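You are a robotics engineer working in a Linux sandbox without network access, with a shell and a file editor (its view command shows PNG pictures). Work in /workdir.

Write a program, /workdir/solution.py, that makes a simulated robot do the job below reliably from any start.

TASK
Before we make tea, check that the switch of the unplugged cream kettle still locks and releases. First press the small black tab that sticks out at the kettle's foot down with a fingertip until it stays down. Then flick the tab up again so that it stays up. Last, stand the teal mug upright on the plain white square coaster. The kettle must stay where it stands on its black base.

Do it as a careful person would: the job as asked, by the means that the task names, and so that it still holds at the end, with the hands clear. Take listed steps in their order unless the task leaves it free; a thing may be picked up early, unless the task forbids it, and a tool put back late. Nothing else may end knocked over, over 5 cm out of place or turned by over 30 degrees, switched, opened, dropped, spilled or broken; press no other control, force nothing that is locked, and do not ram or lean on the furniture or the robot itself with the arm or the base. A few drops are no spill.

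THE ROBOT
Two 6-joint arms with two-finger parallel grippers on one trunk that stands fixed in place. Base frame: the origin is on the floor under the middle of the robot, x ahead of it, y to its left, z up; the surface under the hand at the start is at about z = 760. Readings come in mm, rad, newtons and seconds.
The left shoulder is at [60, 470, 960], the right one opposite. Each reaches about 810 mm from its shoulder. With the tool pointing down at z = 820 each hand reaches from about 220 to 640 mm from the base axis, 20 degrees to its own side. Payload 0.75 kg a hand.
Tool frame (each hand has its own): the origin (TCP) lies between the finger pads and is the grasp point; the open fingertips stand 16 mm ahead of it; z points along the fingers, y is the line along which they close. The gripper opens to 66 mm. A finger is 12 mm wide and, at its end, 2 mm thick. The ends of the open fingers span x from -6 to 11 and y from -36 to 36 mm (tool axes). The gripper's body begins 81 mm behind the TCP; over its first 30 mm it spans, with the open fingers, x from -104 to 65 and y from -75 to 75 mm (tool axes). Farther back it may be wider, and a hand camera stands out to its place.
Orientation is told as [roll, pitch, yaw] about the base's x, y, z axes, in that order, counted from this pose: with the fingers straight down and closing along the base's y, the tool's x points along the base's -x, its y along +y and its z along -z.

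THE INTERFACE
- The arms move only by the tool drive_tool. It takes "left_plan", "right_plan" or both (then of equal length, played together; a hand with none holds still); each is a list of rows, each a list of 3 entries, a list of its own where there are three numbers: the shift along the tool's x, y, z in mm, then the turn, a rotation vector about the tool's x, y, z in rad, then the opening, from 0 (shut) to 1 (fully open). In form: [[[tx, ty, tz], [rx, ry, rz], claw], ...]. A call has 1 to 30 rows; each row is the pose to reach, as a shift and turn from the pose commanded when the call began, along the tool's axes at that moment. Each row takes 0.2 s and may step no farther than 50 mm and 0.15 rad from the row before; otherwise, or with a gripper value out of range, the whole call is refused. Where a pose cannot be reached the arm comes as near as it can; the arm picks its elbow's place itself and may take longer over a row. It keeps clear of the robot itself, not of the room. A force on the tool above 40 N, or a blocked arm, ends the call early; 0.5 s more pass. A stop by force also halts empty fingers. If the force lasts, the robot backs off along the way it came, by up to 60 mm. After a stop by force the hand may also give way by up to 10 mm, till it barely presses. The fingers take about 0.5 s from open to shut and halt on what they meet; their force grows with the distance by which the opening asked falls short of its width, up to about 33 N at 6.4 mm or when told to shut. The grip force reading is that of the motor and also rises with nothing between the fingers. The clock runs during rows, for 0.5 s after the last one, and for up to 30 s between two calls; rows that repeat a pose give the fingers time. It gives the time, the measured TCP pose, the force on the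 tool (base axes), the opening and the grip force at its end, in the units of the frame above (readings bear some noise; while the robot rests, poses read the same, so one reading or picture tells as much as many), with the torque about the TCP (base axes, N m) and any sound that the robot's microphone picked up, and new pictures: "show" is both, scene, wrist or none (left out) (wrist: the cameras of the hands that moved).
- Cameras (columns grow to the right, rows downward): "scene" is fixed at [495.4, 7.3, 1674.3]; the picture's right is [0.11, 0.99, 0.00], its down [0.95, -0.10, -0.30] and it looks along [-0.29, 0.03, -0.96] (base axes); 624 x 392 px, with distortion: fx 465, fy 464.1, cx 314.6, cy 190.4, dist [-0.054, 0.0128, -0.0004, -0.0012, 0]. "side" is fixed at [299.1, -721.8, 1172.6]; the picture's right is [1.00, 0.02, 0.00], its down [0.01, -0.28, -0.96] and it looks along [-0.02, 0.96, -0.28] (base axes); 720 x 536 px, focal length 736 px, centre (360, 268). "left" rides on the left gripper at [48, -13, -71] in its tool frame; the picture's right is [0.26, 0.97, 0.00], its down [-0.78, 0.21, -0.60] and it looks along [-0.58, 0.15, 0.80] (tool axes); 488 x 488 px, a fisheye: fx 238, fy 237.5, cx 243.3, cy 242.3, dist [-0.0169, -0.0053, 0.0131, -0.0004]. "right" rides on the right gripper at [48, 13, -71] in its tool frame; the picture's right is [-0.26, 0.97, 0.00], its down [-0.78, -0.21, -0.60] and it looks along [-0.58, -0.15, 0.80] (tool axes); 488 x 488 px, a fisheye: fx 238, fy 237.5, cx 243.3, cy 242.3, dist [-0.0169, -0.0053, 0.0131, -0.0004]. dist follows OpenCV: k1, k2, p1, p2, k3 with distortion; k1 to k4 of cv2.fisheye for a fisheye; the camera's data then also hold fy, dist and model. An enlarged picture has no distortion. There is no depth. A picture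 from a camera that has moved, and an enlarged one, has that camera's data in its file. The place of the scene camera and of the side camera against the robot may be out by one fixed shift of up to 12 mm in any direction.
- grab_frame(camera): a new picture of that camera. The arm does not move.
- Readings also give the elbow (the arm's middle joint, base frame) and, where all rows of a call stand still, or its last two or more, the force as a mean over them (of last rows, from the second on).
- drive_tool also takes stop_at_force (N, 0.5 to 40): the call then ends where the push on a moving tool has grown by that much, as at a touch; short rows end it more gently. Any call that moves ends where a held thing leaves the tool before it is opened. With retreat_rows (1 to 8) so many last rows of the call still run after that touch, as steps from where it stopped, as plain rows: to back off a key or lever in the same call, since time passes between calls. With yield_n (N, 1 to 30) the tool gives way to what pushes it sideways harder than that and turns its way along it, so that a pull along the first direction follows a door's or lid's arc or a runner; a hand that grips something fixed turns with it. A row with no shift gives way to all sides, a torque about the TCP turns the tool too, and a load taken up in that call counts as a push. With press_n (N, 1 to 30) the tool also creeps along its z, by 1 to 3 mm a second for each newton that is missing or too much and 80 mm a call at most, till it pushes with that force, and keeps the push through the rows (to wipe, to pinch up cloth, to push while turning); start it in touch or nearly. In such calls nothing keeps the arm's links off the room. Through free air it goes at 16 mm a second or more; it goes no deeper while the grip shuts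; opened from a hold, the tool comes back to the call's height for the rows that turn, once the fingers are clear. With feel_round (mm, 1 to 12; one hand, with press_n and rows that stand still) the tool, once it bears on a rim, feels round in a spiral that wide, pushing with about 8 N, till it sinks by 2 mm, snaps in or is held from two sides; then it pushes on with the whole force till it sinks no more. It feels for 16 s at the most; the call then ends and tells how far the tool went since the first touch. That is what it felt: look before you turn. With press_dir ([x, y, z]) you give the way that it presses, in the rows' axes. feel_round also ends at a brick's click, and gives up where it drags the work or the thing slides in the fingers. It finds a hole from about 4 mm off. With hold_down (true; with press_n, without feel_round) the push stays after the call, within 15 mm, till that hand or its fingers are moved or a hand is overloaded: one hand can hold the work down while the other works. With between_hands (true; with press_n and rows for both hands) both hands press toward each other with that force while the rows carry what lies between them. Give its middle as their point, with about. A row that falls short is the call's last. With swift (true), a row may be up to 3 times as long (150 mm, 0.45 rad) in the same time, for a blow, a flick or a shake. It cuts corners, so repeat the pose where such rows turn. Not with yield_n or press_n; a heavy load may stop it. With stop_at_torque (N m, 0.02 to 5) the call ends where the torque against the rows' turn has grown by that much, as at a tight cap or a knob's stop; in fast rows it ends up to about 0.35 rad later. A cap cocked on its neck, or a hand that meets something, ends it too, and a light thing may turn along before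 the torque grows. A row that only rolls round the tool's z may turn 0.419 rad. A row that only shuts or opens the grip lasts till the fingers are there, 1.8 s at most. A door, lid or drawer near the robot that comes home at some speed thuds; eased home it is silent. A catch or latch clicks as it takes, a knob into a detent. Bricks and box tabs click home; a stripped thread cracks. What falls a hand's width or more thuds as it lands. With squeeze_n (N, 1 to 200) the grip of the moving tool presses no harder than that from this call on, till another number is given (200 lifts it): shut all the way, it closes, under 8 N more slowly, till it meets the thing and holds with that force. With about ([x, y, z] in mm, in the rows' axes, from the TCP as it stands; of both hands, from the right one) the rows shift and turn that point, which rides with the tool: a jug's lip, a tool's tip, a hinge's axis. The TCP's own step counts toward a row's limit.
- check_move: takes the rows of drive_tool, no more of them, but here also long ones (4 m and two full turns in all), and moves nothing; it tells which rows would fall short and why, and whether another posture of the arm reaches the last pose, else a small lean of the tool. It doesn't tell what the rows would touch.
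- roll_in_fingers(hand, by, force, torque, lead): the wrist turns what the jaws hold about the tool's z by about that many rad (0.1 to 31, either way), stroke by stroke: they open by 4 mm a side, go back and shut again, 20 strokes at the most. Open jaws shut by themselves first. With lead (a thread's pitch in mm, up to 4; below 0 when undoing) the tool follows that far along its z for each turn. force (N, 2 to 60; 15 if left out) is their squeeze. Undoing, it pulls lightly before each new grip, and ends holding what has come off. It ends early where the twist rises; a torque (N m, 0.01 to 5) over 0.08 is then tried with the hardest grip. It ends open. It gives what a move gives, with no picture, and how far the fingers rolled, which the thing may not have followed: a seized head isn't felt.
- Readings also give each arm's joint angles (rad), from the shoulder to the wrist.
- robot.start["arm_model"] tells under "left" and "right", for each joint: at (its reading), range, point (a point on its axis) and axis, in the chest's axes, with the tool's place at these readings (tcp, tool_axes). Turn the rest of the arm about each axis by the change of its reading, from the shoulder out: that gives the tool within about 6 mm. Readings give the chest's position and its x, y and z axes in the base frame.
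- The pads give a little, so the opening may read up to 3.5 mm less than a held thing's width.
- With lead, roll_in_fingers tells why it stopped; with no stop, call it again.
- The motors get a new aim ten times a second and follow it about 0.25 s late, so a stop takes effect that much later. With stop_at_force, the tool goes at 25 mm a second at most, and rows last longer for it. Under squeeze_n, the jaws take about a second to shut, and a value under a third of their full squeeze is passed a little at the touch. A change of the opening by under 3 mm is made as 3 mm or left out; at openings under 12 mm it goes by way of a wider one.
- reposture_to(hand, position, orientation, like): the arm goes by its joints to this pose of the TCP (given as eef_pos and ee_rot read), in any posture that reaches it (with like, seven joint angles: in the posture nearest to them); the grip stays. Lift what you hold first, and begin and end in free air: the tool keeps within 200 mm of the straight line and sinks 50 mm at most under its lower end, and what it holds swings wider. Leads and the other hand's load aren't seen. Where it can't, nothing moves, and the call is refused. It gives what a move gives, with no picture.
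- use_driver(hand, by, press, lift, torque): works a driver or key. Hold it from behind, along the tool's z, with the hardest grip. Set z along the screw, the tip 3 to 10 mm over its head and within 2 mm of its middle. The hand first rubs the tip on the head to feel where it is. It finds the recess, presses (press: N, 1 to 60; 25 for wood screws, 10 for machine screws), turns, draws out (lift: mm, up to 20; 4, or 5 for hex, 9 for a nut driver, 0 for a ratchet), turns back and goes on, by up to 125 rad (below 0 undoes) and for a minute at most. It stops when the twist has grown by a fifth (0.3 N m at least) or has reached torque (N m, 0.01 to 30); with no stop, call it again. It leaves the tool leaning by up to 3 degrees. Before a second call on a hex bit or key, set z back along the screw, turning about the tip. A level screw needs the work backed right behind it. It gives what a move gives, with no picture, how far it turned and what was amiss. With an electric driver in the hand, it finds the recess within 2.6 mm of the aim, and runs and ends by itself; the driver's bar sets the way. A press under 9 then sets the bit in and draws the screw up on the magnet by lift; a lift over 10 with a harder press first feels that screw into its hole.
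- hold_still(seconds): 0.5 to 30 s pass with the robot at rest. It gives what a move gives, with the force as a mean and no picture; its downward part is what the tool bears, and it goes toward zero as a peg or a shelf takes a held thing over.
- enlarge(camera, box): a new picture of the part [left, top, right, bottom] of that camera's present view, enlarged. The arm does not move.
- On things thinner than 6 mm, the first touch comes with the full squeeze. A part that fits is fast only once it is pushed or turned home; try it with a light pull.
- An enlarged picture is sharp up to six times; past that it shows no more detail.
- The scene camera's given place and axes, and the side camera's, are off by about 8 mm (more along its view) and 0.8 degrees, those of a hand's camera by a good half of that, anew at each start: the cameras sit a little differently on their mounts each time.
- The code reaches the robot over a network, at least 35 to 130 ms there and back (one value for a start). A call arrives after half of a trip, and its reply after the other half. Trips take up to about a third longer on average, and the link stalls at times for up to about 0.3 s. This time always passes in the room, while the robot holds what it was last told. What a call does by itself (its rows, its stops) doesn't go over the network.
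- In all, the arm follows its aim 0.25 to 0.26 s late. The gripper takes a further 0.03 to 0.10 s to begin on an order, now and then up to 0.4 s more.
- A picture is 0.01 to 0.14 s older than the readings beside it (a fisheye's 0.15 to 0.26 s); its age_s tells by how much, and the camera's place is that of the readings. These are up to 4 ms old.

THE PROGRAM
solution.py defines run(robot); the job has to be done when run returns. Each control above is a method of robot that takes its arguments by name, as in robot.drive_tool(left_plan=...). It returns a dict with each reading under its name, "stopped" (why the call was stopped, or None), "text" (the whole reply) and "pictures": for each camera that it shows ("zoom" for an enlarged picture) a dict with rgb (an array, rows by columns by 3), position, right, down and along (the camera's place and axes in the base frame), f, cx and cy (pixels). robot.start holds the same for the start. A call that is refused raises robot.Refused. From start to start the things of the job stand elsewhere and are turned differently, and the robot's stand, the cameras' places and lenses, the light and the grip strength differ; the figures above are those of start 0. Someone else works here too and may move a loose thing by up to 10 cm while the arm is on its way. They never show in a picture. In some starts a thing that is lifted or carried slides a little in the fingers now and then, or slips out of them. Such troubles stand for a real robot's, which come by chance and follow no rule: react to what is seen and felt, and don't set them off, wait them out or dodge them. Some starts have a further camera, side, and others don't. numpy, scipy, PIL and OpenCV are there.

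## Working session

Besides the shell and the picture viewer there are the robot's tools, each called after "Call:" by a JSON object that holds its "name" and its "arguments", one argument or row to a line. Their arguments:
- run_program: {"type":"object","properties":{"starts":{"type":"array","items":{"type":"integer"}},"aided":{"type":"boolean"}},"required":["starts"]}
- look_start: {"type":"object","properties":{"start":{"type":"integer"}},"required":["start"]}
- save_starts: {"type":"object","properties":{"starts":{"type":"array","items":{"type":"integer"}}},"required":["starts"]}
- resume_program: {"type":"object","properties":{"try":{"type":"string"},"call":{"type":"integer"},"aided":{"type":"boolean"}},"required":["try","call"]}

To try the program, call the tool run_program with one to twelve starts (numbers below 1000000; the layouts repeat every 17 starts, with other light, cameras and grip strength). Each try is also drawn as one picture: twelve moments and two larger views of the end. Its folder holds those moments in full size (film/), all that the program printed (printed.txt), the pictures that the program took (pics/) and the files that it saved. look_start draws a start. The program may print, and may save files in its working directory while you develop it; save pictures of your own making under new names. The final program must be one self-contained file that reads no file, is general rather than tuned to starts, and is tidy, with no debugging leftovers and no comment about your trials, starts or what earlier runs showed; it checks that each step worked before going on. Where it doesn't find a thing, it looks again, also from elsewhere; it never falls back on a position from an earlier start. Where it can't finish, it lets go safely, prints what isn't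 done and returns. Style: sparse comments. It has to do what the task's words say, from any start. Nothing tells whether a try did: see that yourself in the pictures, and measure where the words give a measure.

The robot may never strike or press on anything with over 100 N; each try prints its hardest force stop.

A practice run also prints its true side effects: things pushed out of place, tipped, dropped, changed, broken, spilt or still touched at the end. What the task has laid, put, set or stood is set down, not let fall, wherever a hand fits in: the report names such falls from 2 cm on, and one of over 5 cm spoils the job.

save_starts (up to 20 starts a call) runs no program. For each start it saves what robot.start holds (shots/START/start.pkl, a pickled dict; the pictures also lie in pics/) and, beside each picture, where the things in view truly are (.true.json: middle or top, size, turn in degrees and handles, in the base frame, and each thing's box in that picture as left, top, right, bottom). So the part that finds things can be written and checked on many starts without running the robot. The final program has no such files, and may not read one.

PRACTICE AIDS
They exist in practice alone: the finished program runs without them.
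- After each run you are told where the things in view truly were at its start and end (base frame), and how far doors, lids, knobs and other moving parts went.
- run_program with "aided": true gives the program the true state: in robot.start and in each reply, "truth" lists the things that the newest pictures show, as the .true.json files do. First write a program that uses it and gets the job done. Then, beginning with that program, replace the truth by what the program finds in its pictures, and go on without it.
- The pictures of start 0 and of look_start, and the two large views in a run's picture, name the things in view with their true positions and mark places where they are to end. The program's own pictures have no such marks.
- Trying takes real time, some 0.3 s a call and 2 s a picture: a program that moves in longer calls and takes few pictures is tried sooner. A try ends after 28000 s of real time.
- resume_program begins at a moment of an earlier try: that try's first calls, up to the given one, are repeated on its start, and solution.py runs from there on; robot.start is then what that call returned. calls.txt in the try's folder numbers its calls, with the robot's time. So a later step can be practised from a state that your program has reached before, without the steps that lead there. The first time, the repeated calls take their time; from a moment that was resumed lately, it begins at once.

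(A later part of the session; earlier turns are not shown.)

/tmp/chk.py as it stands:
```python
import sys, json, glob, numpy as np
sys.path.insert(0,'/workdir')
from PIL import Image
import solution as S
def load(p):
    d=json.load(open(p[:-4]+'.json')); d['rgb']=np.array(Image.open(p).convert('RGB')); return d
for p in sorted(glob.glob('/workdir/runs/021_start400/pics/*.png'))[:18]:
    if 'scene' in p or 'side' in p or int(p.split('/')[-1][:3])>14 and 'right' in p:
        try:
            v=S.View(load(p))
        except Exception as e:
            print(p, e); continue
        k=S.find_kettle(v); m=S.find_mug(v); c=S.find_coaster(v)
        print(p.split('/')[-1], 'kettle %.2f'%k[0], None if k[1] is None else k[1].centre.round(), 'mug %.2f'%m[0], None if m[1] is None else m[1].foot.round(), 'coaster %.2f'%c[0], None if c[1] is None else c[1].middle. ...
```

Call:
{"name": "run_program", "arguments": {
  "starts": [500,501,502,503,504,505,506,507,508,509,510,511]
}}

```text
start 500: the program ran to its end; ended at 125 s after 97 calls; force stops 0; side effects: none; picture: runs/024_start500/film.png
truly, at the start (base frame, mm): kettle switch middle [447.0, 119.0, 798.0], turned to 0.0 degrees (shut 0.0, open 14.0); mug middle [390.0, -164.0, 807.0], turned -13.0 degrees; blank coaster middle [460.0, 37.0, 762.0], turned -8.0 degrees; kettle lid middle [404.0, 220.0, 975.0], turned to -0.0 degrees (shut 0.0, open 82.0); kettle middle [431.0, 217.0, 874.0], turned -5.0 degrees; kettle base middle [400.0, 220.0, 771.0], turned -5.0 degrees; kettle cord middle [395.0, 373.0, 769.0]; kettle plug middle [440.0, 420.0, 774.0], turned -90.0 degrees; gift tag middle [580.0, 50.0, 761.0], turned -86.0 degrees; gift tag middle [580.0, -20.0, 761.0], turned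 -88.0 degrees; seal press lever middle [687.0, 480.0, 912.0], turned to -0.0 degrees (shut 0.0, open 38.0); gift tag middle [695.0, 50.0, 761.0], turned -85.0 degrees
truly, at the end (base frame, mm): kettle switch middle [447.0, 119.0, 798.0], turned to 0.0 degrees (shut 0.0, open 14.0); mug middle [478.0, 47.0, 811.0], turned 28.0 degrees; blank coaster middle [461.0, 37.0, 762.0], turned -8.0 degrees; kettle lid middle [404.0, 220.0, 975.0], turned to -0.0 degrees (shut 0.0, open 82.0); kettle plug middle [440.0, 420.0, 774.0], turned -90.0 degrees; kettle cord middle [395.0, 373.0, 769.0]; kettle middle [431.0, 217.0, 874.0], turned -5.0 degrees; tape dispenser middle [570.0, -430.0, 796.0], turned -90.0 degrees; seal press lever middle [687.0, 480.0, 912.0], turned to -0.0 degrees (shut 0.0, open 38.0); kettle base middle [400.0, 220.0, 771.0], turned -5.0 degrees
truly, parts that move: kettle switch turns from 0 (shut) to 14 (open) degrees: 0 at the start, 0 to 14 on the way, 0 at the end; kettle lid turns from 0 (shut) to 82 (open) degrees: -0 at the start, -0 to -0 on the way, -0 at the end; seal press lever turns from 0 (shut) to 38 (open) degrees: -0 at the start, -0 to -0 on the way, -0 at the end; embosser plate slides from 0 (shut) to 185 (open) mm: 0 at the start, 0 to 0 on the way, 0 at the end; embosser roller turns from 0 (shut) to 360 (open) degrees: 0 at the start, 0 to 0 on the way, 0 at the end
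done

start 501: the program ran to its end; ended at 169 s after 135 calls; force stops 0; side effects: none; picture: runs/024_start501/film.png
truly, at the start (base frame, mm): kettle switch middle [397.0, 69.0, 798.0], turned to 0.0 degrees (shut 0.0, open 14.0); mug middle [377.0, -71.0, 807.0], turned -48.0 degrees; blank coaster middle [255.0, -12.0, 762.0], turned 6.0 degrees; kettle lid middle [353.0, 170.0, 975.0], turned to -0.0 degrees (shut 0.0, open 82.0); kettle middle [381.0, 167.0, 874.0], turned -5.0 degrees; kettle base middle [350.0, 170.0, 771.0], turned -5.0 degrees; kettle cord middle [344.0, 323.0, 769.0]; gift tag middle [530.0, -70.0, 761.0], turned -88.0 degrees; gift tag middle [530.0, 0.0, 761.0], turned -86.0 degrees; kettle plug middle [390.0, 370.0, 774.0], turned -90.0 degrees; gift tag middle [645.0, 0.0, 761.0], turned -85.0 degrees; embosser plate middle [655.0, -270.0, 796.0], slid to 0.0 (shut 0.0, open 185.0); seal press lever middle [637.0, 430.0, 912.0], turned to -0.0 degrees (shut 0.0, open 38.0); card table left drawer middle [458.0, 345.0, 654.0], slid to 0.0 (shut 0.0, open 360.0)
truly, at the end (base frame, mm): kettle switch middle [397.0, 69.0, 798.0], turned to 0.0 degrees (shut 0.0, open 14.0); mug middle [270.0, -20.0, 811.0], turned -35.0 degrees; blank coaster middle [255.0, -12.0, 762.0], turned 6.0 degrees; kettle lid middle [354.0, 170.0, 975.0], turned to -0.0 degrees (shut 0.0, open 82.0); kettle plug middle [390.0, 370.0, 774.0], turned -90.0 degrees; kettle cord middle [344.0, 323.0, 769.0]; seal press lever middle [637.0, 430.0, 912.0], turned to -0.0 degrees (shut 0.0, open 38.0); tape dispenser middle [520.0, -480.0, 796.0], turned -90.0 degrees; kettle middle [381.0, 167.0, 874.0], turned -5.0 degrees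; hole punch lever middle [637.0, 580.0, 883.0], turned to -0.0 degrees (shut 0.0, open 32.0); foil press power switch middle [605.0, -513.0, 796.0], slid to 0.0 (shut 0.0, open 12.0); kettle base middle [350.0, 170.0, 771.0], turned -5.0 degrees
truly, parts that move: kettle switch turns from 0 (shut) to 14 (open) degrees: 0 at the start, 0 to 14 on the way, 0 at the end; kettle lid turns from 0 (shut) to 82 (open) degrees: -0 at the start, -0 to -0 on the way, -0 at the end; embosser plate slides from 0 (shut) to 185 (open) mm: 0 at the start, 0 to 0 on the way, 0 at the end; seal press lever turns from 0 (shut) to 38 (open) degrees: -0 at the start, -0 to -0 on the way, -0 at the end; card table left drawer slides from 0 (shut) to 360 (open) mm: 0 at the start, 0 to 0 on the way, 0 at the end; hole punch lever turns from 0 (shut) to 32 (open) degrees: -0 at the start, -0 to -0 on the way, -0 at the end; foil press power switch slides from 0 (shut) to 12 (open) mm: 0 at the start, 0 to 0 on the way, 0 at the end
done

start 502: the program ran to its end; ended at 136 s after 101 calls; force stops 0; side effects: none; picture: runs/024_start502/film.png
truly, at the start (base frame, mm): kettle switch middle [397.0, 119.0, 798.0], turned to 0.0 degrees (shut 0.0, open 14.0); mug middle [448.0, -189.0, 807.0], turned -143.0 degrees; blank coaster middle [404.0, 12.0, 762.0], turned 98.0 degrees; kettle lid middle [354.0, 220.0, 975.0], turned to -0.0 degrees (shut 0.0, open 82.0); kettle middle [381.0, 217.0, 874.0], turned -5.0 degrees; kettle base middle [350.0, 220.0, 771.0], turned -5.0 degrees; gift tag middle [530.0, -20.0, 761.0], turned -88.0 degrees; gift tag middle [530.0, 50.0, 761.0], turned -86.0 degrees; kettle cord middle [345.0, 373.0, 769.0]; embosser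 plate middle [655.0, -220.0, 796.0], slid to 0.0 (shut 0.0, open 185.0); gift tag middle [645.0, 50.0, 761.0], turned -85.0 degrees; kettle plug middle [390.0, 420.0, 774.0], turned -90.0 degrees; tape dispenser middle [520.0, -430.0, 796.0], turned -90.0 degrees
truly, at the end (base frame, mm): kettle switch middle [397.0, 119.0, 798.0], turned to 0.0 degrees (shut 0.0, open 14.0); mug middle [398.0, 1.0, 811.0], turned -125.0 degrees; blank coaster middle [405.0, 13.0, 762.0], turned 98.0 degrees; kettle lid middle [354.0, 220.0, 975.0], turned to -0.0 degrees (shut 0.0, open 82.0); kettle plug middle [390.0, 420.0, 774.0], turned -90.0 degrees; kettle cord middle [345.0, 373.0, 769.0]; kettle middle [381.0, 217.0, 874.0], turned -5.0 degrees; seal press lever middle [637.0, 480.0, 912.0], turned to -0.0 degrees (shut 0.0, open 38.0); tape dispenser middle [520.0, -430.0, 796.0], turned -90.0 degrees; kettle base middle [350.0, 220.0, 771.0], turned -5.0 degrees; hole punch lever middle [638.0, 630.0, 883.0], turned to -0.0 degrees (shut 0.0, open 32.0)
truly, parts that move: kettle switch turns from 0 (shut) to 14 (open) degrees: 0 at the start, 0 to 14 on the way, 0 at the end; kettle lid turns from 0 (shut) to 82 (open) degrees: -0 at the start, -0 to -0 on the way, -0 at the end; embosser plate slides from 0 (shut) to 185 (open) mm: 0 at the start, 0 to 0 on the way, 0 at the end; seal press lever turns from 0 (shut) to 38 (open) degrees: -0 at the start, -0 to -0 on the way, -0 at the end; hole punch lever turns from 0 (shut) to 32 (open) degrees: -0 at the start, -0 to -0 on the way, -0 at the end; embosser roller turns from 0 (shut) to 360 (open) degrees: 0 at the start, 0 to 0 on the way, 0 at the end; embosser crank turns from 0 (shut) to 800 (open) degrees: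 0 at the start, 0 to 0 on the way, 0 at the end
done

start 503: the program ran to its end; ended at 188 s after 105 calls; force stops 0; side effects: none; picture: runs/024_start503/film.png
truly, at the start (base frame, mm): kettle switch middle [397.0, 119.0, 798.0], turned to 0.0 degrees (shut 0.0, open 14.0); mug middle [360.0, -147.0, 807.0], turned -166.0 degrees; blank coaster middle [288.0, -38.0, 762.0], turned -169.0 degrees; kettle lid middle [353.0, 220.0, 975.0], turned to -0.0 degrees (shut 0.0, open 82.0); kettle middle [381.0, 217.0, 874.0], turned -5.0 degrees; kettle base middle [350.0, 220.0, 771.0], turned -5.0 degrees; kettle cord middle [344.0, 373.0, 769.0]; gift tag middle [530.0, -20.0, 761.0], turned -88.0 degrees; kettle plug middle [390.0, 420.0, 774.0], turned -90.0 degrees; gift tag middle [530.0, 50.0, 761.0], turned -86.0 degrees
truly, at the end (base frame, mm): kettle switch middle [397.0, 119.0, 798.0], turned to 0.0 degrees (shut 0.0, open 14.0); mug middle [275.0, -45.0, 811.0], turned -147.0 degrees; blank coaster middle [288.0, -38.0, 762.0], turned -169.0 degrees; kettle lid middle [354.0, 220.0, 975.0], turned to -0.0 degrees (shut 0.0, open 82.0); kettle middle [381.0, 217.0, 874.0], turned -5.0 degrees; seal press lever middle [637.0, 480.0, 912.0], turned to -0.0 degrees (shut 0.0, open 38.0); tape dispenser middle [520.0, -430.0, 796.0], turned -90.0 degrees; kettle base middle [350.0, 220.0, 771.0], turned -5.0 degrees; foil press power switch middle [605.0, -463.0, 796.0], slid to 0.0 (shut 0.0, open 12.0); hole punch lever middle [637.0, 630.0, 883.0], turned to -0.0 degrees (shut 0.0, open 32.0)
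truly, parts that move: kettle switch turns from 0 (shut) to 14 (open) degrees: 0 at the start, 0 to 14 on the way, 0 at the end; kettle lid turns from 0 (shut) to 82 (open) degrees: -0 at the start, -0 to -0 on the way, -0 at the end; hole punch lever turns from 0 (shut) to 32 (open) degrees: -0 at the start, -0 to -0 on the way, -0 at the end; seal press lever turns from 0 (shut) to 38 (open) degrees: -0 at the start, -0 to -0 on the way, -0 at the end; foil press power switch slides from 0 (shut) to 12 (open) mm: 0 at the start, 0 to 0 on the way, 0 at the end; embosser plate slides from 0 (shut) to 185 (open) mm: 0 at the start, 0 to 0 on the way, 0 at the end; embosser roller turns from 0 (shut) to 360 (open) degrees: 0 at the start, 0 to 0 on the way, 0 at the end
done

start 504: the program ran to its end; ended at 127 s after 89 calls; force stops 0; side effects: none; picture: runs/024_start504/film.png
truly, at the start (base frame, mm): kettle switch middle [447.0, 119.0, 798.0], turned to 0.0 degrees (shut 0.0, open 14.0); mug middle [403.0, -165.0, 807.0], turned -91.0 degrees; blank coaster middle [409.0, -23.0, 762.0], turned -85.0 degrees; kettle lid middle [404.0, 220.0, 975.0], turned to -0.0 degrees (shut 0.0, open 82.0); kettle middle [431.0, 217.0, 874.0], turned -5.0 degrees; kettle base middle [400.0, 220.0, 771.0], turned -5.0 degrees; kettle cord middle [395.0, 373.0, 769.0]; gift tag middle [580.0, 50.0, 761.0], turned -86.0 degrees; gift tag middle [580.0, -20.0, 761.0], turned -88.0 degrees; kettle plug middle [440.0, 420.0, 774.0], turned -90.0 degrees; embosser plate middle [705.0, -220.0, 796.0], slid to 0.0 (shut 0.0, open 185.0)
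truly, at the end (base frame, mm): kettle switch middle [447.0, 119.0, 798.0], turned to 0.0 degrees (shut 0.0, open 14.0); mug middle [413.0, -39.0, 811.0], turned -82.0 degrees; blank coaster middle [409.0, -23.0, 762.0], turned -85.0 degrees; kettle lid middle [404.0, 220.0, 975.0], turned to -0.0 degrees (shut 0.0, open 82.0); kettle plug middle [440.0, 420.0, 774.0], turned -90.0 degrees; kettle cord middle [395.0, 373.0, 769.0]; kettle middle [431.0, 217.0, 874.0], turned -5.0 degrees; tape dispenser middle [570.0, -430.0, 796.0], turned -90.0 degrees; seal press lever middle [687.0, 480.0, 912.0], turned to -0.0 degrees (shut 0.0, open 38.0); kettle base middle [400.0, 220.0, 771.0], turned -5.0 degrees
truly, parts that move: kettle switch turns from 0 (shut) to 14 (open) degrees: 0 at the start, 0 to 14 on the way, 0 at the end; kettle lid turns from 0 (shut) to 82 (open) degrees: -0 at the start, -0 to -0 on the way, -0 at the end; embosser plate slides from 0 (shut) to 185 (open) mm: 0 at the start, 0 to 0 on the way, 0 at the end; seal press lever turns from 0 (shut) to 38 (open) degrees: -0 at the start, -0 to -0 on the way, -0 at the end; embosser roller turns from 0 (shut) to 360 (open) degrees: 0 at the start, 0 to 0 on the way, 0 at the end
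done

start 505: the program ran to its end; ended at 140 s after 98 calls; force stops 0; side effects: none; picture: runs/024_start505/film.png
truly, at the start (base frame, mm): kettle switch middle [447.0, 119.0, 798.0], turned to 0.0 degrees (shut 0.0, open 14.0); mug middle [366.0, -178.0, 807.0], turned -113.0 degrees; blank coaster middle [392.0, -11.0, 762.0], turned -164.0 degrees; kettle lid middle [404.0, 220.0, 975.0], turned to -0.0 degrees (shut 0.0, open 82.0); kettle middle [431.0, 217.0, 874.0], turned -5.0 degrees; kettle base middle [400.0, 220.0, 771.0], turned -5.0 degrees; kettle cord middle [395.0, 373.0, 769.0]; kettle plug middle [440.0, 420.0, 774.0], turned -90.0 degrees; gift tag middle [580.0, 50.0, 761.0], turned -86.0 degrees; gift tag middle [580.0, -20.0, 761.0], turned -88.0 degrees; gift tag middle [695.0, 50.0, 761.0], turned -85.0 degrees; seal press lever middle [687.0, 480.0, 912.0], turned to -0.0 degrees (shut 0.0, open 38.0)
truly, at the end (base frame, mm): kettle switch middle [447.0, 119.0, 798.0], turned to 0.0 degrees (shut 0.0, open 14.0); mug middle [392.0, -28.0, 811.0], turned -98.0 degrees; blank coaster middle [393.0, -11.0, 762.0], turned -164.0 degrees; kettle lid middle [404.0, 220.0, 975.0], turned to -0.0 degrees (shut 0.0, open 82.0); kettle plug middle [440.0, 420.0, 774.0], turned -90.0 degrees; kettle cord middle [395.0, 373.0, 769.0]; kettle middle [431.0, 217.0, 874.0], turned -5.0 degrees; tape dispenser middle [570.0, -430.0, 796.0], turned -90.0 degrees; seal press lever middle [687.0, 480.0, 912.0], turned to -0.0 degrees (shut 0.0, open 38.0); kettle base middle [400.0, 220.0, 771.0], turned -5.0 degrees; foil press power switch middle [655.0, -463.0, 796.0], slid to 0.0 (shut 0.0, open 12.0)
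truly, parts that move: kettle switch turns from 0 (shut) to 14 (open) degrees: 0 at the start, 0 to 14 on the way, 0 at the end; kettle lid turns from 0 (shut) to 82 (open) degrees: -0 at the start, -0 to -0 on the way, -0 at the end; seal press lever turns from 0 (shut) to 38 (open) degrees: -0 at the start, -0 to -0 on the way, -0 at the end; foil press power switch slides from 0 (shut) to 12 (open) mm: 0 at the start, 0 to 0 on the way, 0 at the end; embosser plate slides from 0 (shut) to 185 (open) mm: 0 at the start, 0 to 0 on the way, 0 at the end
done

start 506: the program ran to its end; ended at 166 s after 138 calls; force stops 0; side effects: none; picture: runs/024_start506/film.png
truly, at the start (base frame, mm): kettle switch middle [447.0, 69.0, 798.0], turned to 0.0 degrees (shut 0.0, open 14.0); mug middle [457.0, -92.0, 807.0], turned -104.0 degrees; blank coaster middle [331.0, -184.0, 762.0], turned -51.0 degrees; kettle lid middle [404.0, 170.0, 975.0], turned to -0.0 degrees (shut 0.0, open 82.0); kettle middle [431.0, 167.0, 874.0], turned -5.0 degrees; kettle base middle [400.0, 170.0, 771.0], turned -5.0 degrees; kettle cord middle [395.0, 323.0, 769.0]; kettle plug middle [440.0, 370.0, 774.0], turned -90.0 degrees; gift tag middle [580.0, 0.0, 761.0], turned -86.0 degrees; gift tag middle [580.0, -70.0, 761.0], turned -88.0 degrees
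truly, at the end (base frame, mm): kettle switch middle [449.0, 70.0, 798.0], turned to 0.0 degrees (shut 0.0, open 14.0); mug middle [329.0, -201.0, 811.0], turned -109.0 degrees; blank coaster middle [331.0, -184.0, 762.0], turned -51.0 degrees; kettle lid middle [404.0, 170.0, 975.0], turned to -0.0 degrees (shut 0.0, open 82.0); kettle plug middle [440.0, 370.0, 774.0], turned -90.0 degrees; kettle cord middle [395.0, 323.0, 769.0]; kettle middle [432.0, 168.0, 874.0], turned -4.0 degrees; tape dispenser middle [570.0, -480.0, 796.0], turned -90.0 degrees; seal press lever middle [687.0, 430.0, 912.0], turned to -0.0 degrees (shut 0.0, open 38.0); hole punch lever middle [688.0, 580.0, 883.0], turned to -0.0 degrees (shut 0.0, open 32.0); kettle base middle [400.0, 170.0, 771.0], turned -5.0 degrees
truly, parts that move: kettle switch turns from 0 (shut) to 14 (open) degrees: 0 at the start, 0 to 14 on the way, 0 at the end; kettle lid turns from 0 (shut) to 82 (open) degrees: -0 at the start, -0 to -0 on the way, -0 at the end; hole punch lever turns from 0 (shut) to 32 (open) degrees: -0 at the start, -0 to -0 on the way, -0 at the end; seal press lever turns from 0 (shut) to 38 (open) degrees: -0 at the start, -0 to -0 on the way, -0 at the end; embosser plate slides from 0 (shut) to 185 (open) mm: 0 at the start, 0 to 0 on the way, 0 at the end; embosser roller turns from 0 (shut) to 360 (open) degrees: 0 at the start, 0 to 0 on the way, 0 at the end; foil press power switch slides from 0 (shut) to 12 (open) mm: 0 at the start, 0 to 0 on the way, 0 at the end
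done

start 507: the program ran to its end; ended at 119 s after 96 calls; force stops 0; side effects: none; picture: runs/024_start507/film.png
truly, at the start (base frame, mm): kettle switch middle [397.0, 69.0, 798.0], turned to 0.0 degrees (shut 0.0, open 14.0); mug middle [441.0, -170.0, 807.0], turned -50.0 degrees; blank coaster middle [270.0, -26.0, 762.0], turned 140.0 degrees; kettle lid middle [354.0, 170.0, 975.0], turned to -0.0 degrees (shut 0.0, open 82.0); kettle middle [381.0, 167.0, 874.0], turned -5.0 degrees; kettle base middle [350.0, 170.0, 771.0], turned -5.0 degrees; kettle cord middle [345.0, 323.0, 769.0]; gift tag middle [530.0, 0.0, 761.0], turned -86.0 degrees; gift tag middle [530.0, -70.0, 761.0], turned -88.0 degrees; kettle plug middle [390.0, 370.0, 774.0], turned -90.0 degrees; gift tag middle [645.0, 0.0, 761.0], turned -85.0 degrees; embosser plate middle [655.0, -270.0, 796.0], slid to 0.0 (shut 0.0, open 185.0); blank card middle [700.0, 115.0, 761.0], turned -89.0 degrees
truly, at the end (base frame, mm): kettle switch middle [397.0, 69.0, 798.0], turned to 0.0 degrees (shut 0.0, open 14.0); mug middle [288.0, -30.0, 811.0], turned -23.0 degrees; blank coaster middle [270.0, -26.0, 762.0], turned 140.0 degrees; kettle lid middle [354.0, 170.0, 975.0], turned to -0.0 degrees (shut 0.0, open 82.0); kettle plug middle [390.0, 370.0, 774.0], turned -90.0 degrees; seal press lever middle [637.0, 430.0, 912.0], turned to -0.0 degrees (shut 0.0, open 38.0); kettle cord middle [345.0, 323.0, 769.0]; tape dispenser middle [520.0, -480.0, 796.0], turned -90.0 degrees; kettle middle [381.0, 167.0, 874.0], turned -5.0 degrees; hole punch lever middle [638.0, 580.0, 883.0], turned to -0.0 degrees (shut 0.0, open 32.0); foil press power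 switch middle [605.0, -513.0, 796.0], slid to 0.0 (shut 0.0, open 12.0); kettle base middle [350.0, 170.0, 771.0], turned -5.0 degrees; seal press ram middle [665.0, 430.0, 797.0], slid to -0.0 (shut 0.0, open 16.0)
truly, parts that move: kettle switch turns from 0 (shut) to 14 (open) degrees: 0 at the start, 0 to 14 on the way, 0 at the end; kettle lid turns from 0 (shut) to 82 (open) degrees: -0 at the start, -0 to -0 on the way, -0 at the end; embosser plate slides from 0 (shut) to 185 (open) mm: 0 at the start, 0 to 0 on the way, 0 at the end; seal press lever turns from 0 (shut) to 38 (open) degrees: -0 at the start, -0 to -0 on the way, -0 at the end; hole punch lever turns from 0 (shut) to 32 (open) degrees: -0 at the start, -0 to -0 on the way, -0 at the end; foil press power switch slides from 0 (shut) to 12 (open) mm: 0 at the start, 0 to 0 on the way, 0 at the end; seal press ram slides from 0 (shut) to 16 (open) mm: -0 at the start, -0 to -0 on the way, -0 at the end; embosser roller turns from 0 (shut) to 360 (open) degrees: 0 at the start, 0 to 0 on the way, 0 at the end
done

start 508: the program ran to its end; ended at 149 s after 109 calls; force stops 0; side effects: none; picture: runs/024_start508/film.png
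truly, at the start (base frame, mm): kettle switch middle [397.0, 169.0, 798.0], turned to 0.0 degrees (shut 0.0, open 14.0); mug middle [477.0, -94.0, 807.0], turned 162.0 degrees; blank coaster middle [270.0, -14.0, 762.0], turned 151.0 degrees; kettle lid middle [353.0, 270.0, 975.0], turned to -0.0 degrees (shut 0.0, open 82.0); kettle middle [381.0, 267.0, 874.0], turned -5.0 degrees; gift tag middle [530.0, 30.0, 761.0], turned -88.0 degrees; kettle base middle [350.0, 270.0, 771.0], turned -5.0 degrees; embosser plate middle [655.0, -170.0, 796.0], slid to 0.0 (shut 0.0, open 185.0); gift tag middle [530.0, 100.0, 761.0], turned -86.0 degrees; tape dispenser middle [520.0, -380.0, 796.0], turned -90.0 degrees; kettle cord middle [344.0, 423.0, 769.0]
truly, at the end (base frame, mm): kettle switch middle [397.0, 169.0, 798.0], turned to 0.0 degrees (shut 0.0, open 14.0); mug middle [253.0, -18.0, 811.0], turned -169.0 degrees; blank coaster middle [270.0, -14.0, 762.0], turned 151.0 degrees; kettle lid middle [353.0, 270.0, 975.0], turned to -0.0 degrees (shut 0.0, open 82.0); kettle middle [381.0, 267.0, 874.0], turned -5.0 degrees; kettle plug middle [390.0, 470.0, 774.0], turned -90.0 degrees; kettle cord middle [344.0, 423.0, 769.0]; seal press lever middle [637.0, 530.0, 912.0], turned to -0.0 degrees (shut 0.0, open 38.0); kettle base middle [350.0, 270.0, 771.0], turned -5.0 degrees; tape dispenser middle [520.0, -380.0, 796.0], turned -90.0 degrees; foil press power switch middle [605.0, -413.0, 796.0], slid to 0.0 (shut 0.0, open 12.0); hole punch lever middle [637.0, 680.0, 883.0], turned to -0.0 degrees (shut 0.0, open 32.0)
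truly, parts that move: kettle switch turns from 0 (shut) to 14 (open) degrees: 0 at the start, 0 to 14 on the way, 0 at the end; kettle lid turns from 0 (shut) to 82 (open) degrees: -0 at the start, -0 to -0 on the way, -0 at the end; embosser plate slides from 0 (shut) to 185 (open) mm: 0 at the start, 0 to 0 on the way, 0 at the end; seal press lever turns from 0 (shut) to 38 (open) degrees: -0 at the start, -0 to -0 on the way, -0 at the end; hole punch lever turns from 0 (shut) to 32 (open) degrees: -0 at the start, -0 to -0 on the way, -0 at the end; foil press power switch slides from 0 (shut) to 12 (open) mm: 0 at the start, 0 to 0 on the way, 0 at the end; embosser crank turns from 0 (shut) to 800 (open) degrees: 0 at the start, 0 to 0 on the way, 0 at the end; embosser roller turns from 0 (shut) to 360 (open) degrees: 0 at the start, 0 to 0 on the way, 0 at the end
done

start 509: the program ran to its end; ended at 142 s after 107 calls; force stops 0; side effects: none; picture: runs/024_start509/film.png
truly, at the start (base frame, mm): kettle switch middle [397.0, 169.0, 798.0], turned to 0.0 degrees (shut 0.0, open 14.0); mug middle [350.0, -110.0, 807.0], turned -145.0 degrees; blank coaster middle [359.0, 42.0, 762.0], turned 4.0 degrees; kettle lid middle [353.0, 270.0, 975.0], turned to -0.0 degrees (shut 0.0, open 82.0); kettle middle [381.0, 267.0, 874.0], turned -5.0 degrees; kettle base middle [350.0, 270.0, 771.0], turned -5.0 degrees; kettle cord middle [344.0, 423.0, 769.0]; kettle plug middle [390.0, 470.0, 774.0], turned -90.0 degrees; gift tag middle [530.0, 100.0, 761.0], turned -86.0 degrees; seal press lever middle [637.0, 530.0, 912.0], turned to -0.0 degrees (shut 0.0, open 38.0); gift tag middle [530.0, 30.0, 761.0], turned -88.0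 degrees; gift tag middle [645.0, 100.0, 761.0], turned -85.0 degrees; blank card middle [700.0, 330.0, 761.0], turned -89.0 degrees; blank card middle [700.0, 215.0, 761.0], turned -89.0 degrees
truly, at the end (base frame, mm): kettle switch middle [397.0, 169.0, 798.0], turned to 0.0 degrees (shut 0.0, open 14.0); mug middle [354.0, 29.0, 811.0], turned -117.0 degrees; blank coaster middle [359.0, 42.0, 762.0], turned 4.0 degrees; kettle lid middle [354.0, 270.0, 975.0], turned to -0.0 degrees (shut 0.0, open 82.0); kettle middle [381.0, 267.0, 874.0], turned -5.0 degrees; kettle plug middle [390.0, 470.0, 774.0], turned -90.0 degrees; kettle cord middle [344.0, 423.0, 769.0]; seal press lever middle [637.0, 530.0, 912.0], turned to -0.0 degrees (shut 0.0, open 38.0); tape dispenser middle [520.0, -380.0, 796.0], turned -90.0 degrees; kettle base middle [350.0, 270.0, 771.0], turned -5.0 degrees; foil press power switch middle [605.0, -413.0, 796.0], slid to 0.0 (shut 0.0, open 12.0); hole punch lever middle [637.0, 680.0, 883.0], turned to -0.0 degrees (shut 0.0, open 32.0)
truly, parts that move: kettle switch turns from 0 (shut) to 14 (open) degrees: 0 at the start, 0 to 14 on the way, 0 at the end; kettle lid turns from 0 (shut) to 82 (open) degrees: -0 at the start, -0 to -0 on the way, -0 at the end; seal press lever turns from 0 (shut) to 38 (open) degrees: -0 at the start, -0 to -0 on the way, -0 at the end; hole punch lever turns from 0 (shut) to 32 (open) degrees: -0 at the start, -0 to -0 on the way, -0 at the end; foil press power switch slides from 0 (shut) to 12 (open) mm: 0 at the start, 0 to 0 on the way, 0 at the end; embosser plate slides from 0 (shut) to 185 (open) mm: 0 at the start, 0 to 0 on the way, 0 at the end; embosser roller turns from 0 (shut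) to 360 (open) degrees: 0 at the start, 0 to 0 on the way, 0 at the end
done

start 510: the program ran to its end; ended at 117 s after 91 calls; force stops 0; side effects: none; picture: runs/024_start510/film.png
truly, at the start (base frame, mm): kettle switch middle [397.0, 169.0, 798.0], turned to 0.0 degrees (shut 0.0, open 14.0); mug middle [418.0, -135.0, 807.0], turned -41.0 degrees; blank coaster middle [292.0, 1.0, 762.0], turned 0.0 degrees; kettle lid middle [354.0, 270.0, 975.0], turned to -0.0 degrees (shut 0.0, open 82.0); kettle middle [381.0, 267.0, 874.0], turned -5.0 degrees; kettle base middle [350.0, 270.0, 771.0], turned -5.0 degrees; gift tag middle [530.0, 30.0, 761.0], turned -88.0 degrees; gift tag middle [530.0, 100.0, 761.0], turned -86.0 degrees; embosser plate middle [655.0, -170.0, 796.0], slid to 0.0 (shut 0.0, open 185.0); kettle cord middle [345.0, 423.0, 769.0]; tape dispenser middle [520.0, -380.0, 796.0], turned -90.0 degrees; kettle plug middle [390.0, 470.0, 774.0], turned -90.0 degrees
truly, at the end (base frame, mm): kettle switch middle [397.0, 169.0, 798.0], turned to 0.0 degrees (shut 0.0, open 14.0); mug middle [309.0, -5.0, 811.0], turned -25.0 degrees; blank coaster middle [292.0, 1.0, 762.0], turned 0.0 degrees; kettle lid middle [354.0, 270.0, 975.0], turned to -0.0 degrees (shut 0.0, open 82.0); kettle middle [381.0, 267.0, 874.0], turned -5.0 degrees; kettle plug middle [390.0, 470.0, 774.0], turned -90.0 degrees; kettle cord middle [345.0, 423.0, 769.0]; seal press lever middle [637.0, 530.0, 912.0], turned to -0.0 degrees (shut 0.0, open 38.0); tape dispenser middle [520.0, -380.0, 796.0], turned -90.0 degrees; kettle base middle [350.0, 270.0, 771.0], turned -5.0 degrees; foil press power switch middle [605.0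, -413.0, 796.0], slid to 0.0 (shut 0.0, open 12.0); hole punch lever middle [638.0, 680.0, 883.0], turned to -0.0 degrees (shut 0.0, open 32.0)
truly, parts that move: kettle switch turns from 0 (shut) to 14 (open) degrees: 0 at the start, 0 to 14 on the way, 0 at the end; kettle lid turns from 0 (shut) to 82 (open) degrees: -0 at the start, -0 to -0 on the way, -0 at the end; embosser plate slides from 0 (shut) to 185 (open) mm: 0 at the start, 0 to 0 on the way, 0 at the end; hole punch lever turns from 0 (shut) to 32 (open) degrees: -0 at the start, -0 to -0 on the way, -0 at the end; seal press lever turns from 0 (shut) to 38 (open) degrees: -0 at the start, -0 to -0 on the way, -0 at the end; foil press power switch slides from 0 (shut) to 12 (open) mm: 0 at the start, 0 to 0 on the way, 0 at the end; embosser roller turns from 0 (shut) to 360 (open) degrees: 0 at the start, 0 to 0 on the way, 0 at the end
done

start 511: the program ran to its end; ended at 163 s after 135 calls; force stops 0; side effects: none; picture: runs/024_start511/film.png
truly, at the start (base frame, mm): kettle switch middle [447.0, 119.0, 798.0], turned to 0.0 degrees (shut 0.0, open 14.0); mug middle [474.0, -110.0, 807.0], turned -73.0 degrees; blank coaster middle [305.0, -26.0, 762.0], turned -160.0 degrees; kettle lid middle [403.0, 220.0, 975.0], turned to -0.0 degrees (shut 0.0, open 82.0); kettle middle [431.0, 217.0, 874.0], turned -5.0 degrees; kettle base middle [400.0, 220.0, 771.0], turned -5.0 degrees; kettle cord middle [394.0, 373.0, 769.0]; kettle plug middle [440.0, 420.0, 774.0], turned -90.0 degrees
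truly, at the end (base frame, mm): kettle switch middle [447.0, 119.0, 798.0], turned to 0.0 degrees (shut 0.0, open 14.0); mug middle [323.0, -36.0, 811.0], turned -37.0 degrees; blank coaster middle [305.0, -25.0, 762.0], turned -160.0 degrees; kettle lid middle [404.0, 220.0, 975.0], turned to -0.0 degrees (shut 0.0, open 82.0); kettle plug middle [440.0, 420.0, 774.0], turned -90.0 degrees; kettle cord middle [394.0, 373.0, 769.0]; kettle middle [431.0, 217.0, 874.0], turned -5.0 degrees; tape dispenser middle [570.0, -430.0, 796.0], turned -90.0 degrees; seal press lever middle [687.0, 480.0, 912.0], turned to -0.0 degrees (shut 0.0, open 38.0); kettle base middle [400.0, 220.0, 771.0], turned -5.0 degrees; foil press power switch middle [655.0, -463.0, 796.0], slid to 0.0 (shut 0.0, open 12.0)
truly, parts that move: kettle switch turns from 0 (shut) to 14 (open) degrees: 0 at the start, 0 to 14 on the way, 0 at the end; kettle lid turns from 0 (shut) to 82 (open) degrees: -0 at the start, -0 to -0 on the way, -0 at the end; seal press lever turns from 0 (shut) to 38 (open) degrees: -0 at the start, -0 to -0 on the way, -0 at the end; foil press power switch slides from 0 (shut) to 12 (open) mm: 0 at the start, 0 to 0 on the way, 0 at the end; embosser plate slides from 0 (shut) to 185 (open) mm: 0 at the start, 0 to 0 on the way, 0 at the end; embosser roller turns from 0 (shut) to 360 (open) degrees: 0 at the start, 0 to 0 on the way, 0 at the end
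done
```

Call:
{"name": "run_program", "arguments": {
  "starts": [512,513,514,515,516]
}}

```text
start 512: the program ran to its end; ended at 138 s after 99 calls; force stops 0; side effects: none; picture: runs/025_start512/film.png
truly, at the start (base frame, mm): kettle switch middle [447.0, 169.0, 798.0], turned to 0.0 degrees (shut 0.0, open 14.0); mug middle [504.0, -96.0, 807.0], turned -17.0 degrees; blank coaster middle [338.0, -41.0, 762.0], turned -10.0 degrees; kettle lid middle [404.0, 270.0, 975.0], turned to -0.0 degrees (shut 0.0, open 82.0); kettle middle [431.0, 267.0, 874.0], turned -5.0 degrees; kettle base middle [400.0, 270.0, 771.0], turned -5.0 degrees; gift tag middle [580.0, 30.0, 761.0], turned -88.0 degrees; gift tag middle [580.0, 100.0, 761.0], turned -86.0 degrees; kettle cord middle [395.0, 423.0, 769.0]; embosser plate middle [705.0, -170.0, 796.0], slid to 0.0 (shut 0.0, open 185.0); tape dispenser middle [570.0, -380.0, 796.0], turned -90.0 degrees
truly, at the end (base frame, mm): kettle switch middle [447.0, 169.0, 798.0], turned to 0.0 degrees (shut 0.0, open 14.0); mug middle [358.0, -39.0, 811.0], turned -2.0 degrees; blank coaster middle [339.0, -40.0, 762.0], turned -10.0 degrees; kettle lid middle [404.0, 270.0, 975.0], turned to -0.0 degrees (shut 0.0, open 82.0); kettle middle [431.0, 267.0, 874.0], turned -5.0 degrees; kettle cord middle [395.0, 423.0, 769.0]; kettle plug middle [440.0, 470.0, 774.0], turned -90.0 degrees; kettle base middle [400.0, 270.0, 771.0], turned -5.0 degrees; tape dispenser middle [570.0, -380.0, 796.0], turned -90.0 degrees; seal press lever middle [687.0, 530.0, 912.0], turned to -0.0 degrees (shut 0.0, open 38.0); foil press power switch middle [655.0, -413.0, 796.0], slid to 0.0 (shut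 0.0, open 12.0)
truly, parts that move: kettle switch turns from 0 (shut) to 14 (open) degrees: 0 at the start, 0 to 14 on the way, 0 at the end; kettle lid turns from 0 (shut) to 82 (open) degrees: -0 at the start, -0 to -0 on the way, -0 at the end; embosser plate slides from 0 (shut) to 185 (open) mm: 0 at the start, 0 to 0 on the way, 0 at the end; seal press lever turns from 0 (shut) to 38 (open) degrees: -0 at the start, -0 to -0 on the way, -0 at the end; foil press power switch slides from 0 (shut) to 12 (open) mm: 0 at the start, 0 to 0 on the way, 0 at the end; embosser roller turns from 0 (shut) to 360 (open) degrees: 0 at the start, 0 to 0 on the way, 0 at the end
done

start 513: the program ran to its end; ended at 118 s after 90 calls; force stops 0; side effects: none; picture: runs/025_start513/film.png
truly, at the start (base frame, mm): kettle switch middle [447.0, 169.0, 798.0], turned to 0.0 degrees (shut 0.0, open 14.0); mug middle [437.0, -126.0, 807.0], turned 177.0 degrees; blank coaster middle [421.0, 2.0, 762.0], turned -70.0 degrees; kettle lid middle [404.0, 270.0, 975.0], turned to -0.0 degrees (shut 0.0, open 82.0); kettle middle [431.0, 267.0, 874.0], turned -5.0 degrees; kettle base middle [400.0, 270.0, 771.0], turned -5.0 degrees
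truly, at the end (base frame, mm): kettle switch middle [447.0, 169.0, 798.0], turned to 0.0 degrees (shut 0.0, open 14.0); mug middle [407.0, -3.0, 811.0], turned -155.0 degrees; blank coaster middle [422.0, 2.0, 762.0], turned -69.0 degrees; kettle lid middle [404.0, 270.0, 975.0], turned to -0.0 degrees (shut 0.0, open 82.0); kettle middle [431.0, 267.0, 874.0], turned -5.0 degrees; kettle plug middle [440.0, 470.0, 774.0], turned -90.0 degrees; kettle base middle [400.0, 270.0, 771.0], turned -5.0 degrees; tape dispenser middle [570.0, -380.0, 796.0], turned -90.0 degrees; seal press lever middle [687.0, 530.0, 912.0], turned to -0.0 degrees (shut 0.0, open 38.0)
truly, parts that move: kettle switch turns from 0 (shut) to 14 (open) degrees: 0 at the start, 0 to 14 on the way, 0 at the end; kettle lid turns from 0 (shut) to 82 (open) degrees: -0 at the start, -0 to -0 on the way, -0 at the end; seal press lever turns from 0 (shut) to 38 (open) degrees: -0 at the start, -0 to -0 on the way, -0 at the end; embosser plate slides from 0 (shut) to 185 (open) mm: 0 at the start, 0 to 0 on the way, 0 at the end; embosser roller turns from 0 (shut) to 360 (open) degrees: 0 at the start, 0 to 0 on the way, 0 at the end; foil press power switch slides from 0 (shut) to 12 (open) mm: 0 at the start, 0 to 0 on the way, 0 at the end
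done

start 514: the program ran to its end; ended at 130 s after 90 calls; force stops 0; side effects: none; picture: runs/025_start514/film.png
truly, at the start (base frame, mm): kettle switch middle [397.0, 169.0, 798.0], turned to 0.0 degrees (shut 0.0, open 14.0); mug middle [415.0, -125.0, 807.0], turned 41.0 degrees; blank coaster middle [268.0, -67.0, 762.0], turned 89.0 degrees; kettle lid middle [354.0, 270.0, 975.0], turned to -0.0 degrees (shut 0.0, open 82.0); kettle middle [381.0, 267.0, 874.0], turned -5.0 degrees; kettle base middle [350.0, 270.0, 771.0], turned -5.0 degrees; gift tag middle [530.0, 100.0, 761.0], turned -86.0 degrees; gift tag middle [530.0, 30.0, 761.0], turned -88.0 degrees; embosser plate middle [655.0, -170.0, 796.0], slid to 0.0 (shut 0.0, open 185.0); tape dispenser middle [520.0, -380.0, 796.0], turned -90.0 degrees; kettle plug middle [390.0, 470.0, 774.0], turned -90.0 degrees; gift tag middle [645.0, 100.0, 761.0], turned -85.0 degrees
truly, at the end (base frame, mm): kettle switch middle [397.0, 169.0, 798.0], turned to 0.0 degrees (shut 0.0, open 14.0); mug middle [278.0, -49.0, 811.0], turned 60.0 degrees; blank coaster middle [268.0, -67.0, 762.0], turned 89.0 degrees; kettle lid middle [354.0, 270.0, 975.0], turned to -0.0 degrees (shut 0.0, open 82.0); kettle middle [381.0, 267.0, 874.0], turned -5.0 degrees; kettle plug middle [390.0, 470.0, 774.0], turned -90.0 degrees; seal press lever middle [637.0, 530.0, 912.0], turned to -0.0 degrees (shut 0.0, open 38.0); kettle base middle [350.0, 270.0, 771.0], turned -5.0 degrees; tape dispenser middle [520.0, -380.0, 796.0], turned -90.0 degrees; foil press power switch middle [605.0, -413.0, 796.0], slid to 0.0 (shut 0.0, open 12.0); hole punch lever middle [638.0, 680.0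, 883.0], turned to -0.0 degrees (shut 0.0, open 32.0)
truly, parts that move: kettle switch turns from 0 (shut) to 14 (open) degrees: 0 at the start, 0 to 14 on the way, 0 at the end; kettle lid turns from 0 (shut) to 82 (open) degrees: -0 at the start, -0 to -0 on the way, -0 at the end; embosser plate slides from 0 (shut) to 185 (open) mm: 0 at the start, 0 to 0 on the way, 0 at the end; seal press lever turns from 0 (shut) to 38 (open) degrees: -0 at the start, -0 to -0 on the way, -0 at the end; hole punch lever turns from 0 (shut) to 32 (open) degrees: -0 at the start, -0 to -0 on the way, -0 at the end; foil press power switch slides from 0 (shut) to 12 (open) mm: 0 at the start, 0 to 0 on the way, 0 at the end; embosser roller turns from 0 (shut) to 360 (open) degrees: 0 at the start, 0 to 0 on the way, 0 at the end
done

start 515: the program ran to its end; ended at 137 s after 100 calls; force stops 0; side effects: none; picture: runs/025_start515/film.png
truly, at the start (base frame, mm): kettle switch middle [447.0, 119.0, 798.0], turned to 0.0 degrees (shut 0.0, open 14.0); mug middle [534.0, -156.0, 807.0], turned -130.0 degrees; blank coaster middle [426.0, -13.0, 762.0], turned 94.0 degrees; kettle lid middle [403.0, 220.0, 975.0], turned to -0.0 degrees (shut 0.0, open 82.0); kettle middle [431.0, 217.0, 874.0], turned -5.0 degrees; kettle base middle [400.0, 220.0, 771.0], turned -5.0 degrees; kettle cord middle [394.0, 373.0, 769.0]; kettle plug middle [440.0, 420.0, 774.0], turned -90.0 degrees; gift tag middle [580.0, -20.0, 761.0], turned -88.0 degrees; gift tag middle [580.0, 50.0, 761.0], turned -86.0 degrees; seal press lever middle [687.0, 480.0, 912.0], turned to -0.0 degrees (shut 0.0, open 38.0); gift tag middle [695.0, 50.0, 761.0], turned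 -85.0 degrees; embosser plate middle [705.0, -220.0, 796.0], slid to 0.0 (shut 0.0, open 185.0)
truly, at the end (base frame, mm): kettle switch middle [447.0, 119.0, 798.0], turned to 0.0 degrees (shut 0.0, open 14.0); mug middle [423.0, -31.0, 811.0], turned -110.0 degrees; blank coaster middle [426.0, -13.0, 762.0], turned 94.0 degrees; kettle lid middle [403.0, 220.0, 975.0], turned to -0.0 degrees (shut 0.0, open 82.0); kettle plug middle [440.0, 420.0, 774.0], turned -90.0 degrees; kettle cord middle [394.0, 373.0, 769.0]; kettle middle [431.0, 217.0, 874.0], turned -5.0 degrees; tape dispenser middle [570.0, -430.0, 796.0], turned -90.0 degrees; seal press lever middle [687.0, 480.0, 912.0], turned to -0.0 degrees (shut 0.0, open 38.0); kettle base middle [400.0, 220.0, 771.0], turned -5.0 degrees; foil press power switch middle [655.0, -463.0, 796.0], slid to 0.0 (shut 0.0, open 12.0)
truly, parts that move: kettle switch turns from 0 (shut) to 14 (open) degrees: 0 at the start, 0 to 14 on the way, 0 at the end; kettle lid turns from 0 (shut) to 82 (open) degrees: -0 at the start, -0 to -0 on the way, -0 at the end; seal press lever turns from 0 (shut) to 38 (open) degrees: -0 at the start, -0 to -0 on the way, -0 at the end; embosser plate slides from 0 (shut) to 185 (open) mm: 0 at the start, 0 to 0 on the way, 0 at the end; foil press power switch slides from 0 (shut) to 12 (open) mm: 0 at the start, 0 to 0 on the way, 0 at the end; embosser roller turns from 0 (shut) to 360 (open) degrees: 0 at the start, 0 to 0 on the way, 0 at the end; embosser crank turns from 0 (shut) to 800 (open) degrees: 0 at the start, 0 to 0 on the way, 0 at the end
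done

start 516: the program ran to its end; ended at 170 s after 136 calls; force stops 0; side effects: none; picture: runs/025_start516/film.png
truly, at the start (base frame, mm): kettle switch middle [397.0, 169.0, 798.0], turned to 0.0 degrees (shut 0.0, open 14.0); mug middle [406.0, 58.0, 807.0], turned -1.0 degrees; blank coaster middle [256.0, 40.0, 762.0], turned 72.0 degrees; kettle lid middle [354.0, 270.0, 975.0], turned to -0.0 degrees (shut 0.0, open 82.0); kettle middle [381.0, 267.0, 874.0], turned -5.0 degrees; gift tag middle [530.0, 30.0, 761.0], turned -88.0 degrees; kettle base middle [350.0, 270.0, 771.0], turned -5.0 degrees; gift tag middle [530.0, 100.0, 761.0], turned -86.0 degrees; kettle cord middle [345.0, 423.0, 769.0]; kettle plug middle [390.0, 470.0, 774.0], turned -90.0 degrees; embosser plate middle [655.0, -170.0, 796.0], slid to 0.0 (shut 0.0, open 185.0); gift tag middle [645.0, 100.0, 761.0], turned -85.0 degrees; bookmark middle [710.0, 20.0, 761.0], turned -90.0 degrees
truly, at the end (base frame, mm): kettle switch middle [397.0, 169.0, 798.0], turned to 0.0 degrees (shut 0.0, open 14.0); mug middle [273.0, 45.0, 811.0], turned 7.0 degrees; blank coaster middle [256.0, 40.0, 762.0], turned 72.0 degrees; kettle lid middle [354.0, 270.0, 975.0], turned to -0.0 degrees (shut 0.0, open 82.0); kettle middle [381.0, 267.0, 874.0], turned -5.0 degrees; kettle plug middle [390.0, 470.0, 774.0], turned -90.0 degrees; kettle cord middle [345.0, 423.0, 769.0]; seal press lever middle [637.0, 530.0, 912.0], turned to -0.0 degrees (shut 0.0, open 38.0); kettle base middle [350.0, 270.0, 771.0], turned -5.0 degrees; tape dispenser middle [520.0, -380.0, 796.0], turned -90.0 degrees; foil press power switch middle [605.0, -413.0, 796.0],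 slid to 0.0 (shut 0.0, open 12.0); hole punch lever middle [638.0, 680.0, 883.0], turned to -0.0 degrees (shut 0.0, open 32.0)
truly, parts that move: kettle switch turns from 0 (shut) to 14 (open) degrees: 0 at the start, 0 to 14 on the way, 0 at the end; kettle lid turns from 0 (shut) to 82 (open) degrees: -0 at the start, -0 to -0 on the way, -0 at the end; embosser plate slides from 0 (shut) to 185 (open) mm: 0 at the start, 0 to 0 on the way, 0 at the end; seal press lever turns from 0 (shut) to 38 (open) degrees: -0 at the start, -0 to -0 on the way, -0 at the end; hole punch lever turns from 0 (shut) to 32 (open) degrees: -0 at the start, -0 to -0 on the way, -0 at the end; foil press power switch slides from 0 (shut) to 12 (open) mm: 0 at the start, 0 to 0 on the way, 0 at the end; embosser roller turns from 0 (shut) to 360 (open) degrees: 0 at the start, 0 to 0 on the way, 0 at the end; card table right drawer slides from 0 (shut) to 360 (open) mm: 0 at the start, 0 to 0 on the way, 0 at the end
done
```

```bash
cd /workdir && ls runs/024_start503/pics | grep png | head -20 | tr '\n' ' '; echo; sed -n 1,28p runs/024_start503/calls.txt | tr '\n' ';'; echo; sed -e 's#021_start400#024_start503#' /tmp/chk.py > /tmp/chk503.py; python /tmp/chk503.py
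```

```text
000_left.png 000_right.png 000_scene.png 000_side.png 002_left.png 004_left.png 007_right.png 009_right.png 010_scene.png 011_side.png 013_scene.png 016_right.png 019_right.png 022_right.png 026_left.png 029_left.png 036_scene.png 037_left.png 040_left.png 042_left.png 
1 1.1 s drive_tool;2 1.2 s grab_frame;3 3.8 s drive_tool;4 3.8 s grab_frame;5 5.0 s drive_tool;6 5.1 s grab_frame;7 8.1 s drive_tool;8 8.1 s grab_frame;9 8.6 s grab_frame;10 15.4 s grab_frame;11 22.0 s grab_frame;12 31.5 s drive_tool;13 31.5 s grab_frame;14 40.8 s drive_tool;15 40.8 s grab_frame;16 49.7 s drive_tool;17 49.8 s grab_frame;18 60.3 s drive_tool;19 63.3 s drive_tool;20 63.3 s grab_frame;21 73.8 s drive_tool;22 73.9 s grab_frame;23 77.6 s drive_tool;24 84.6 s drive_tool;25 91.2 s drive_tool;26 91.9 s drive_tool;27 92.0 s grab_frame;28 92.2 s grab_frame;
000_scene.png kettle 0.00 None mug 0.82 [ 377. -118.  760.] coaster 1.00 [289. -17. 764.]
000_side.png kettle 0.00 None mug 0.64 [ 381. -138.  760.] coaster 0.93 [291. -35. 764.]
010_scene.png kettle 0.00 None mug 0.85 [ 376. -117.  760.] coaster 1.00 [289. -17. 764.]
011_side.png kettle 0.00 None mug 0.64 [ 381. -138.  760.] coaster 0.95 [291. -35. 764.]
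013_scene.png kettle 0.00 None mug 0.85 [ 376. -117.  760.] coaster 1.00 [289. -17. 764.]
016_right.png kettle 0.25 [ 706. -197.    0.] mug 0.94 [ 374. -148.  760.] coaster 0.55 [ 626. -259.  764.]
019_right.png kettle 0.16 [ 672. -180.    0.] mug 0.86 [ 377. -133.  760.] coaster 0.56 [ 722. -154.  764.]
022_right.png kettle 0.33 [ 672. -183.    0.] mug 0.73 [ 378. -135.  760.] coaster 1.00 [290. -32. 764.]
036_scene.png kettle 0.88 [350. 241.   0.] mug 0.85 [ 376. -117.  760.] coaster 0.91 [289. -17. 764.]
```

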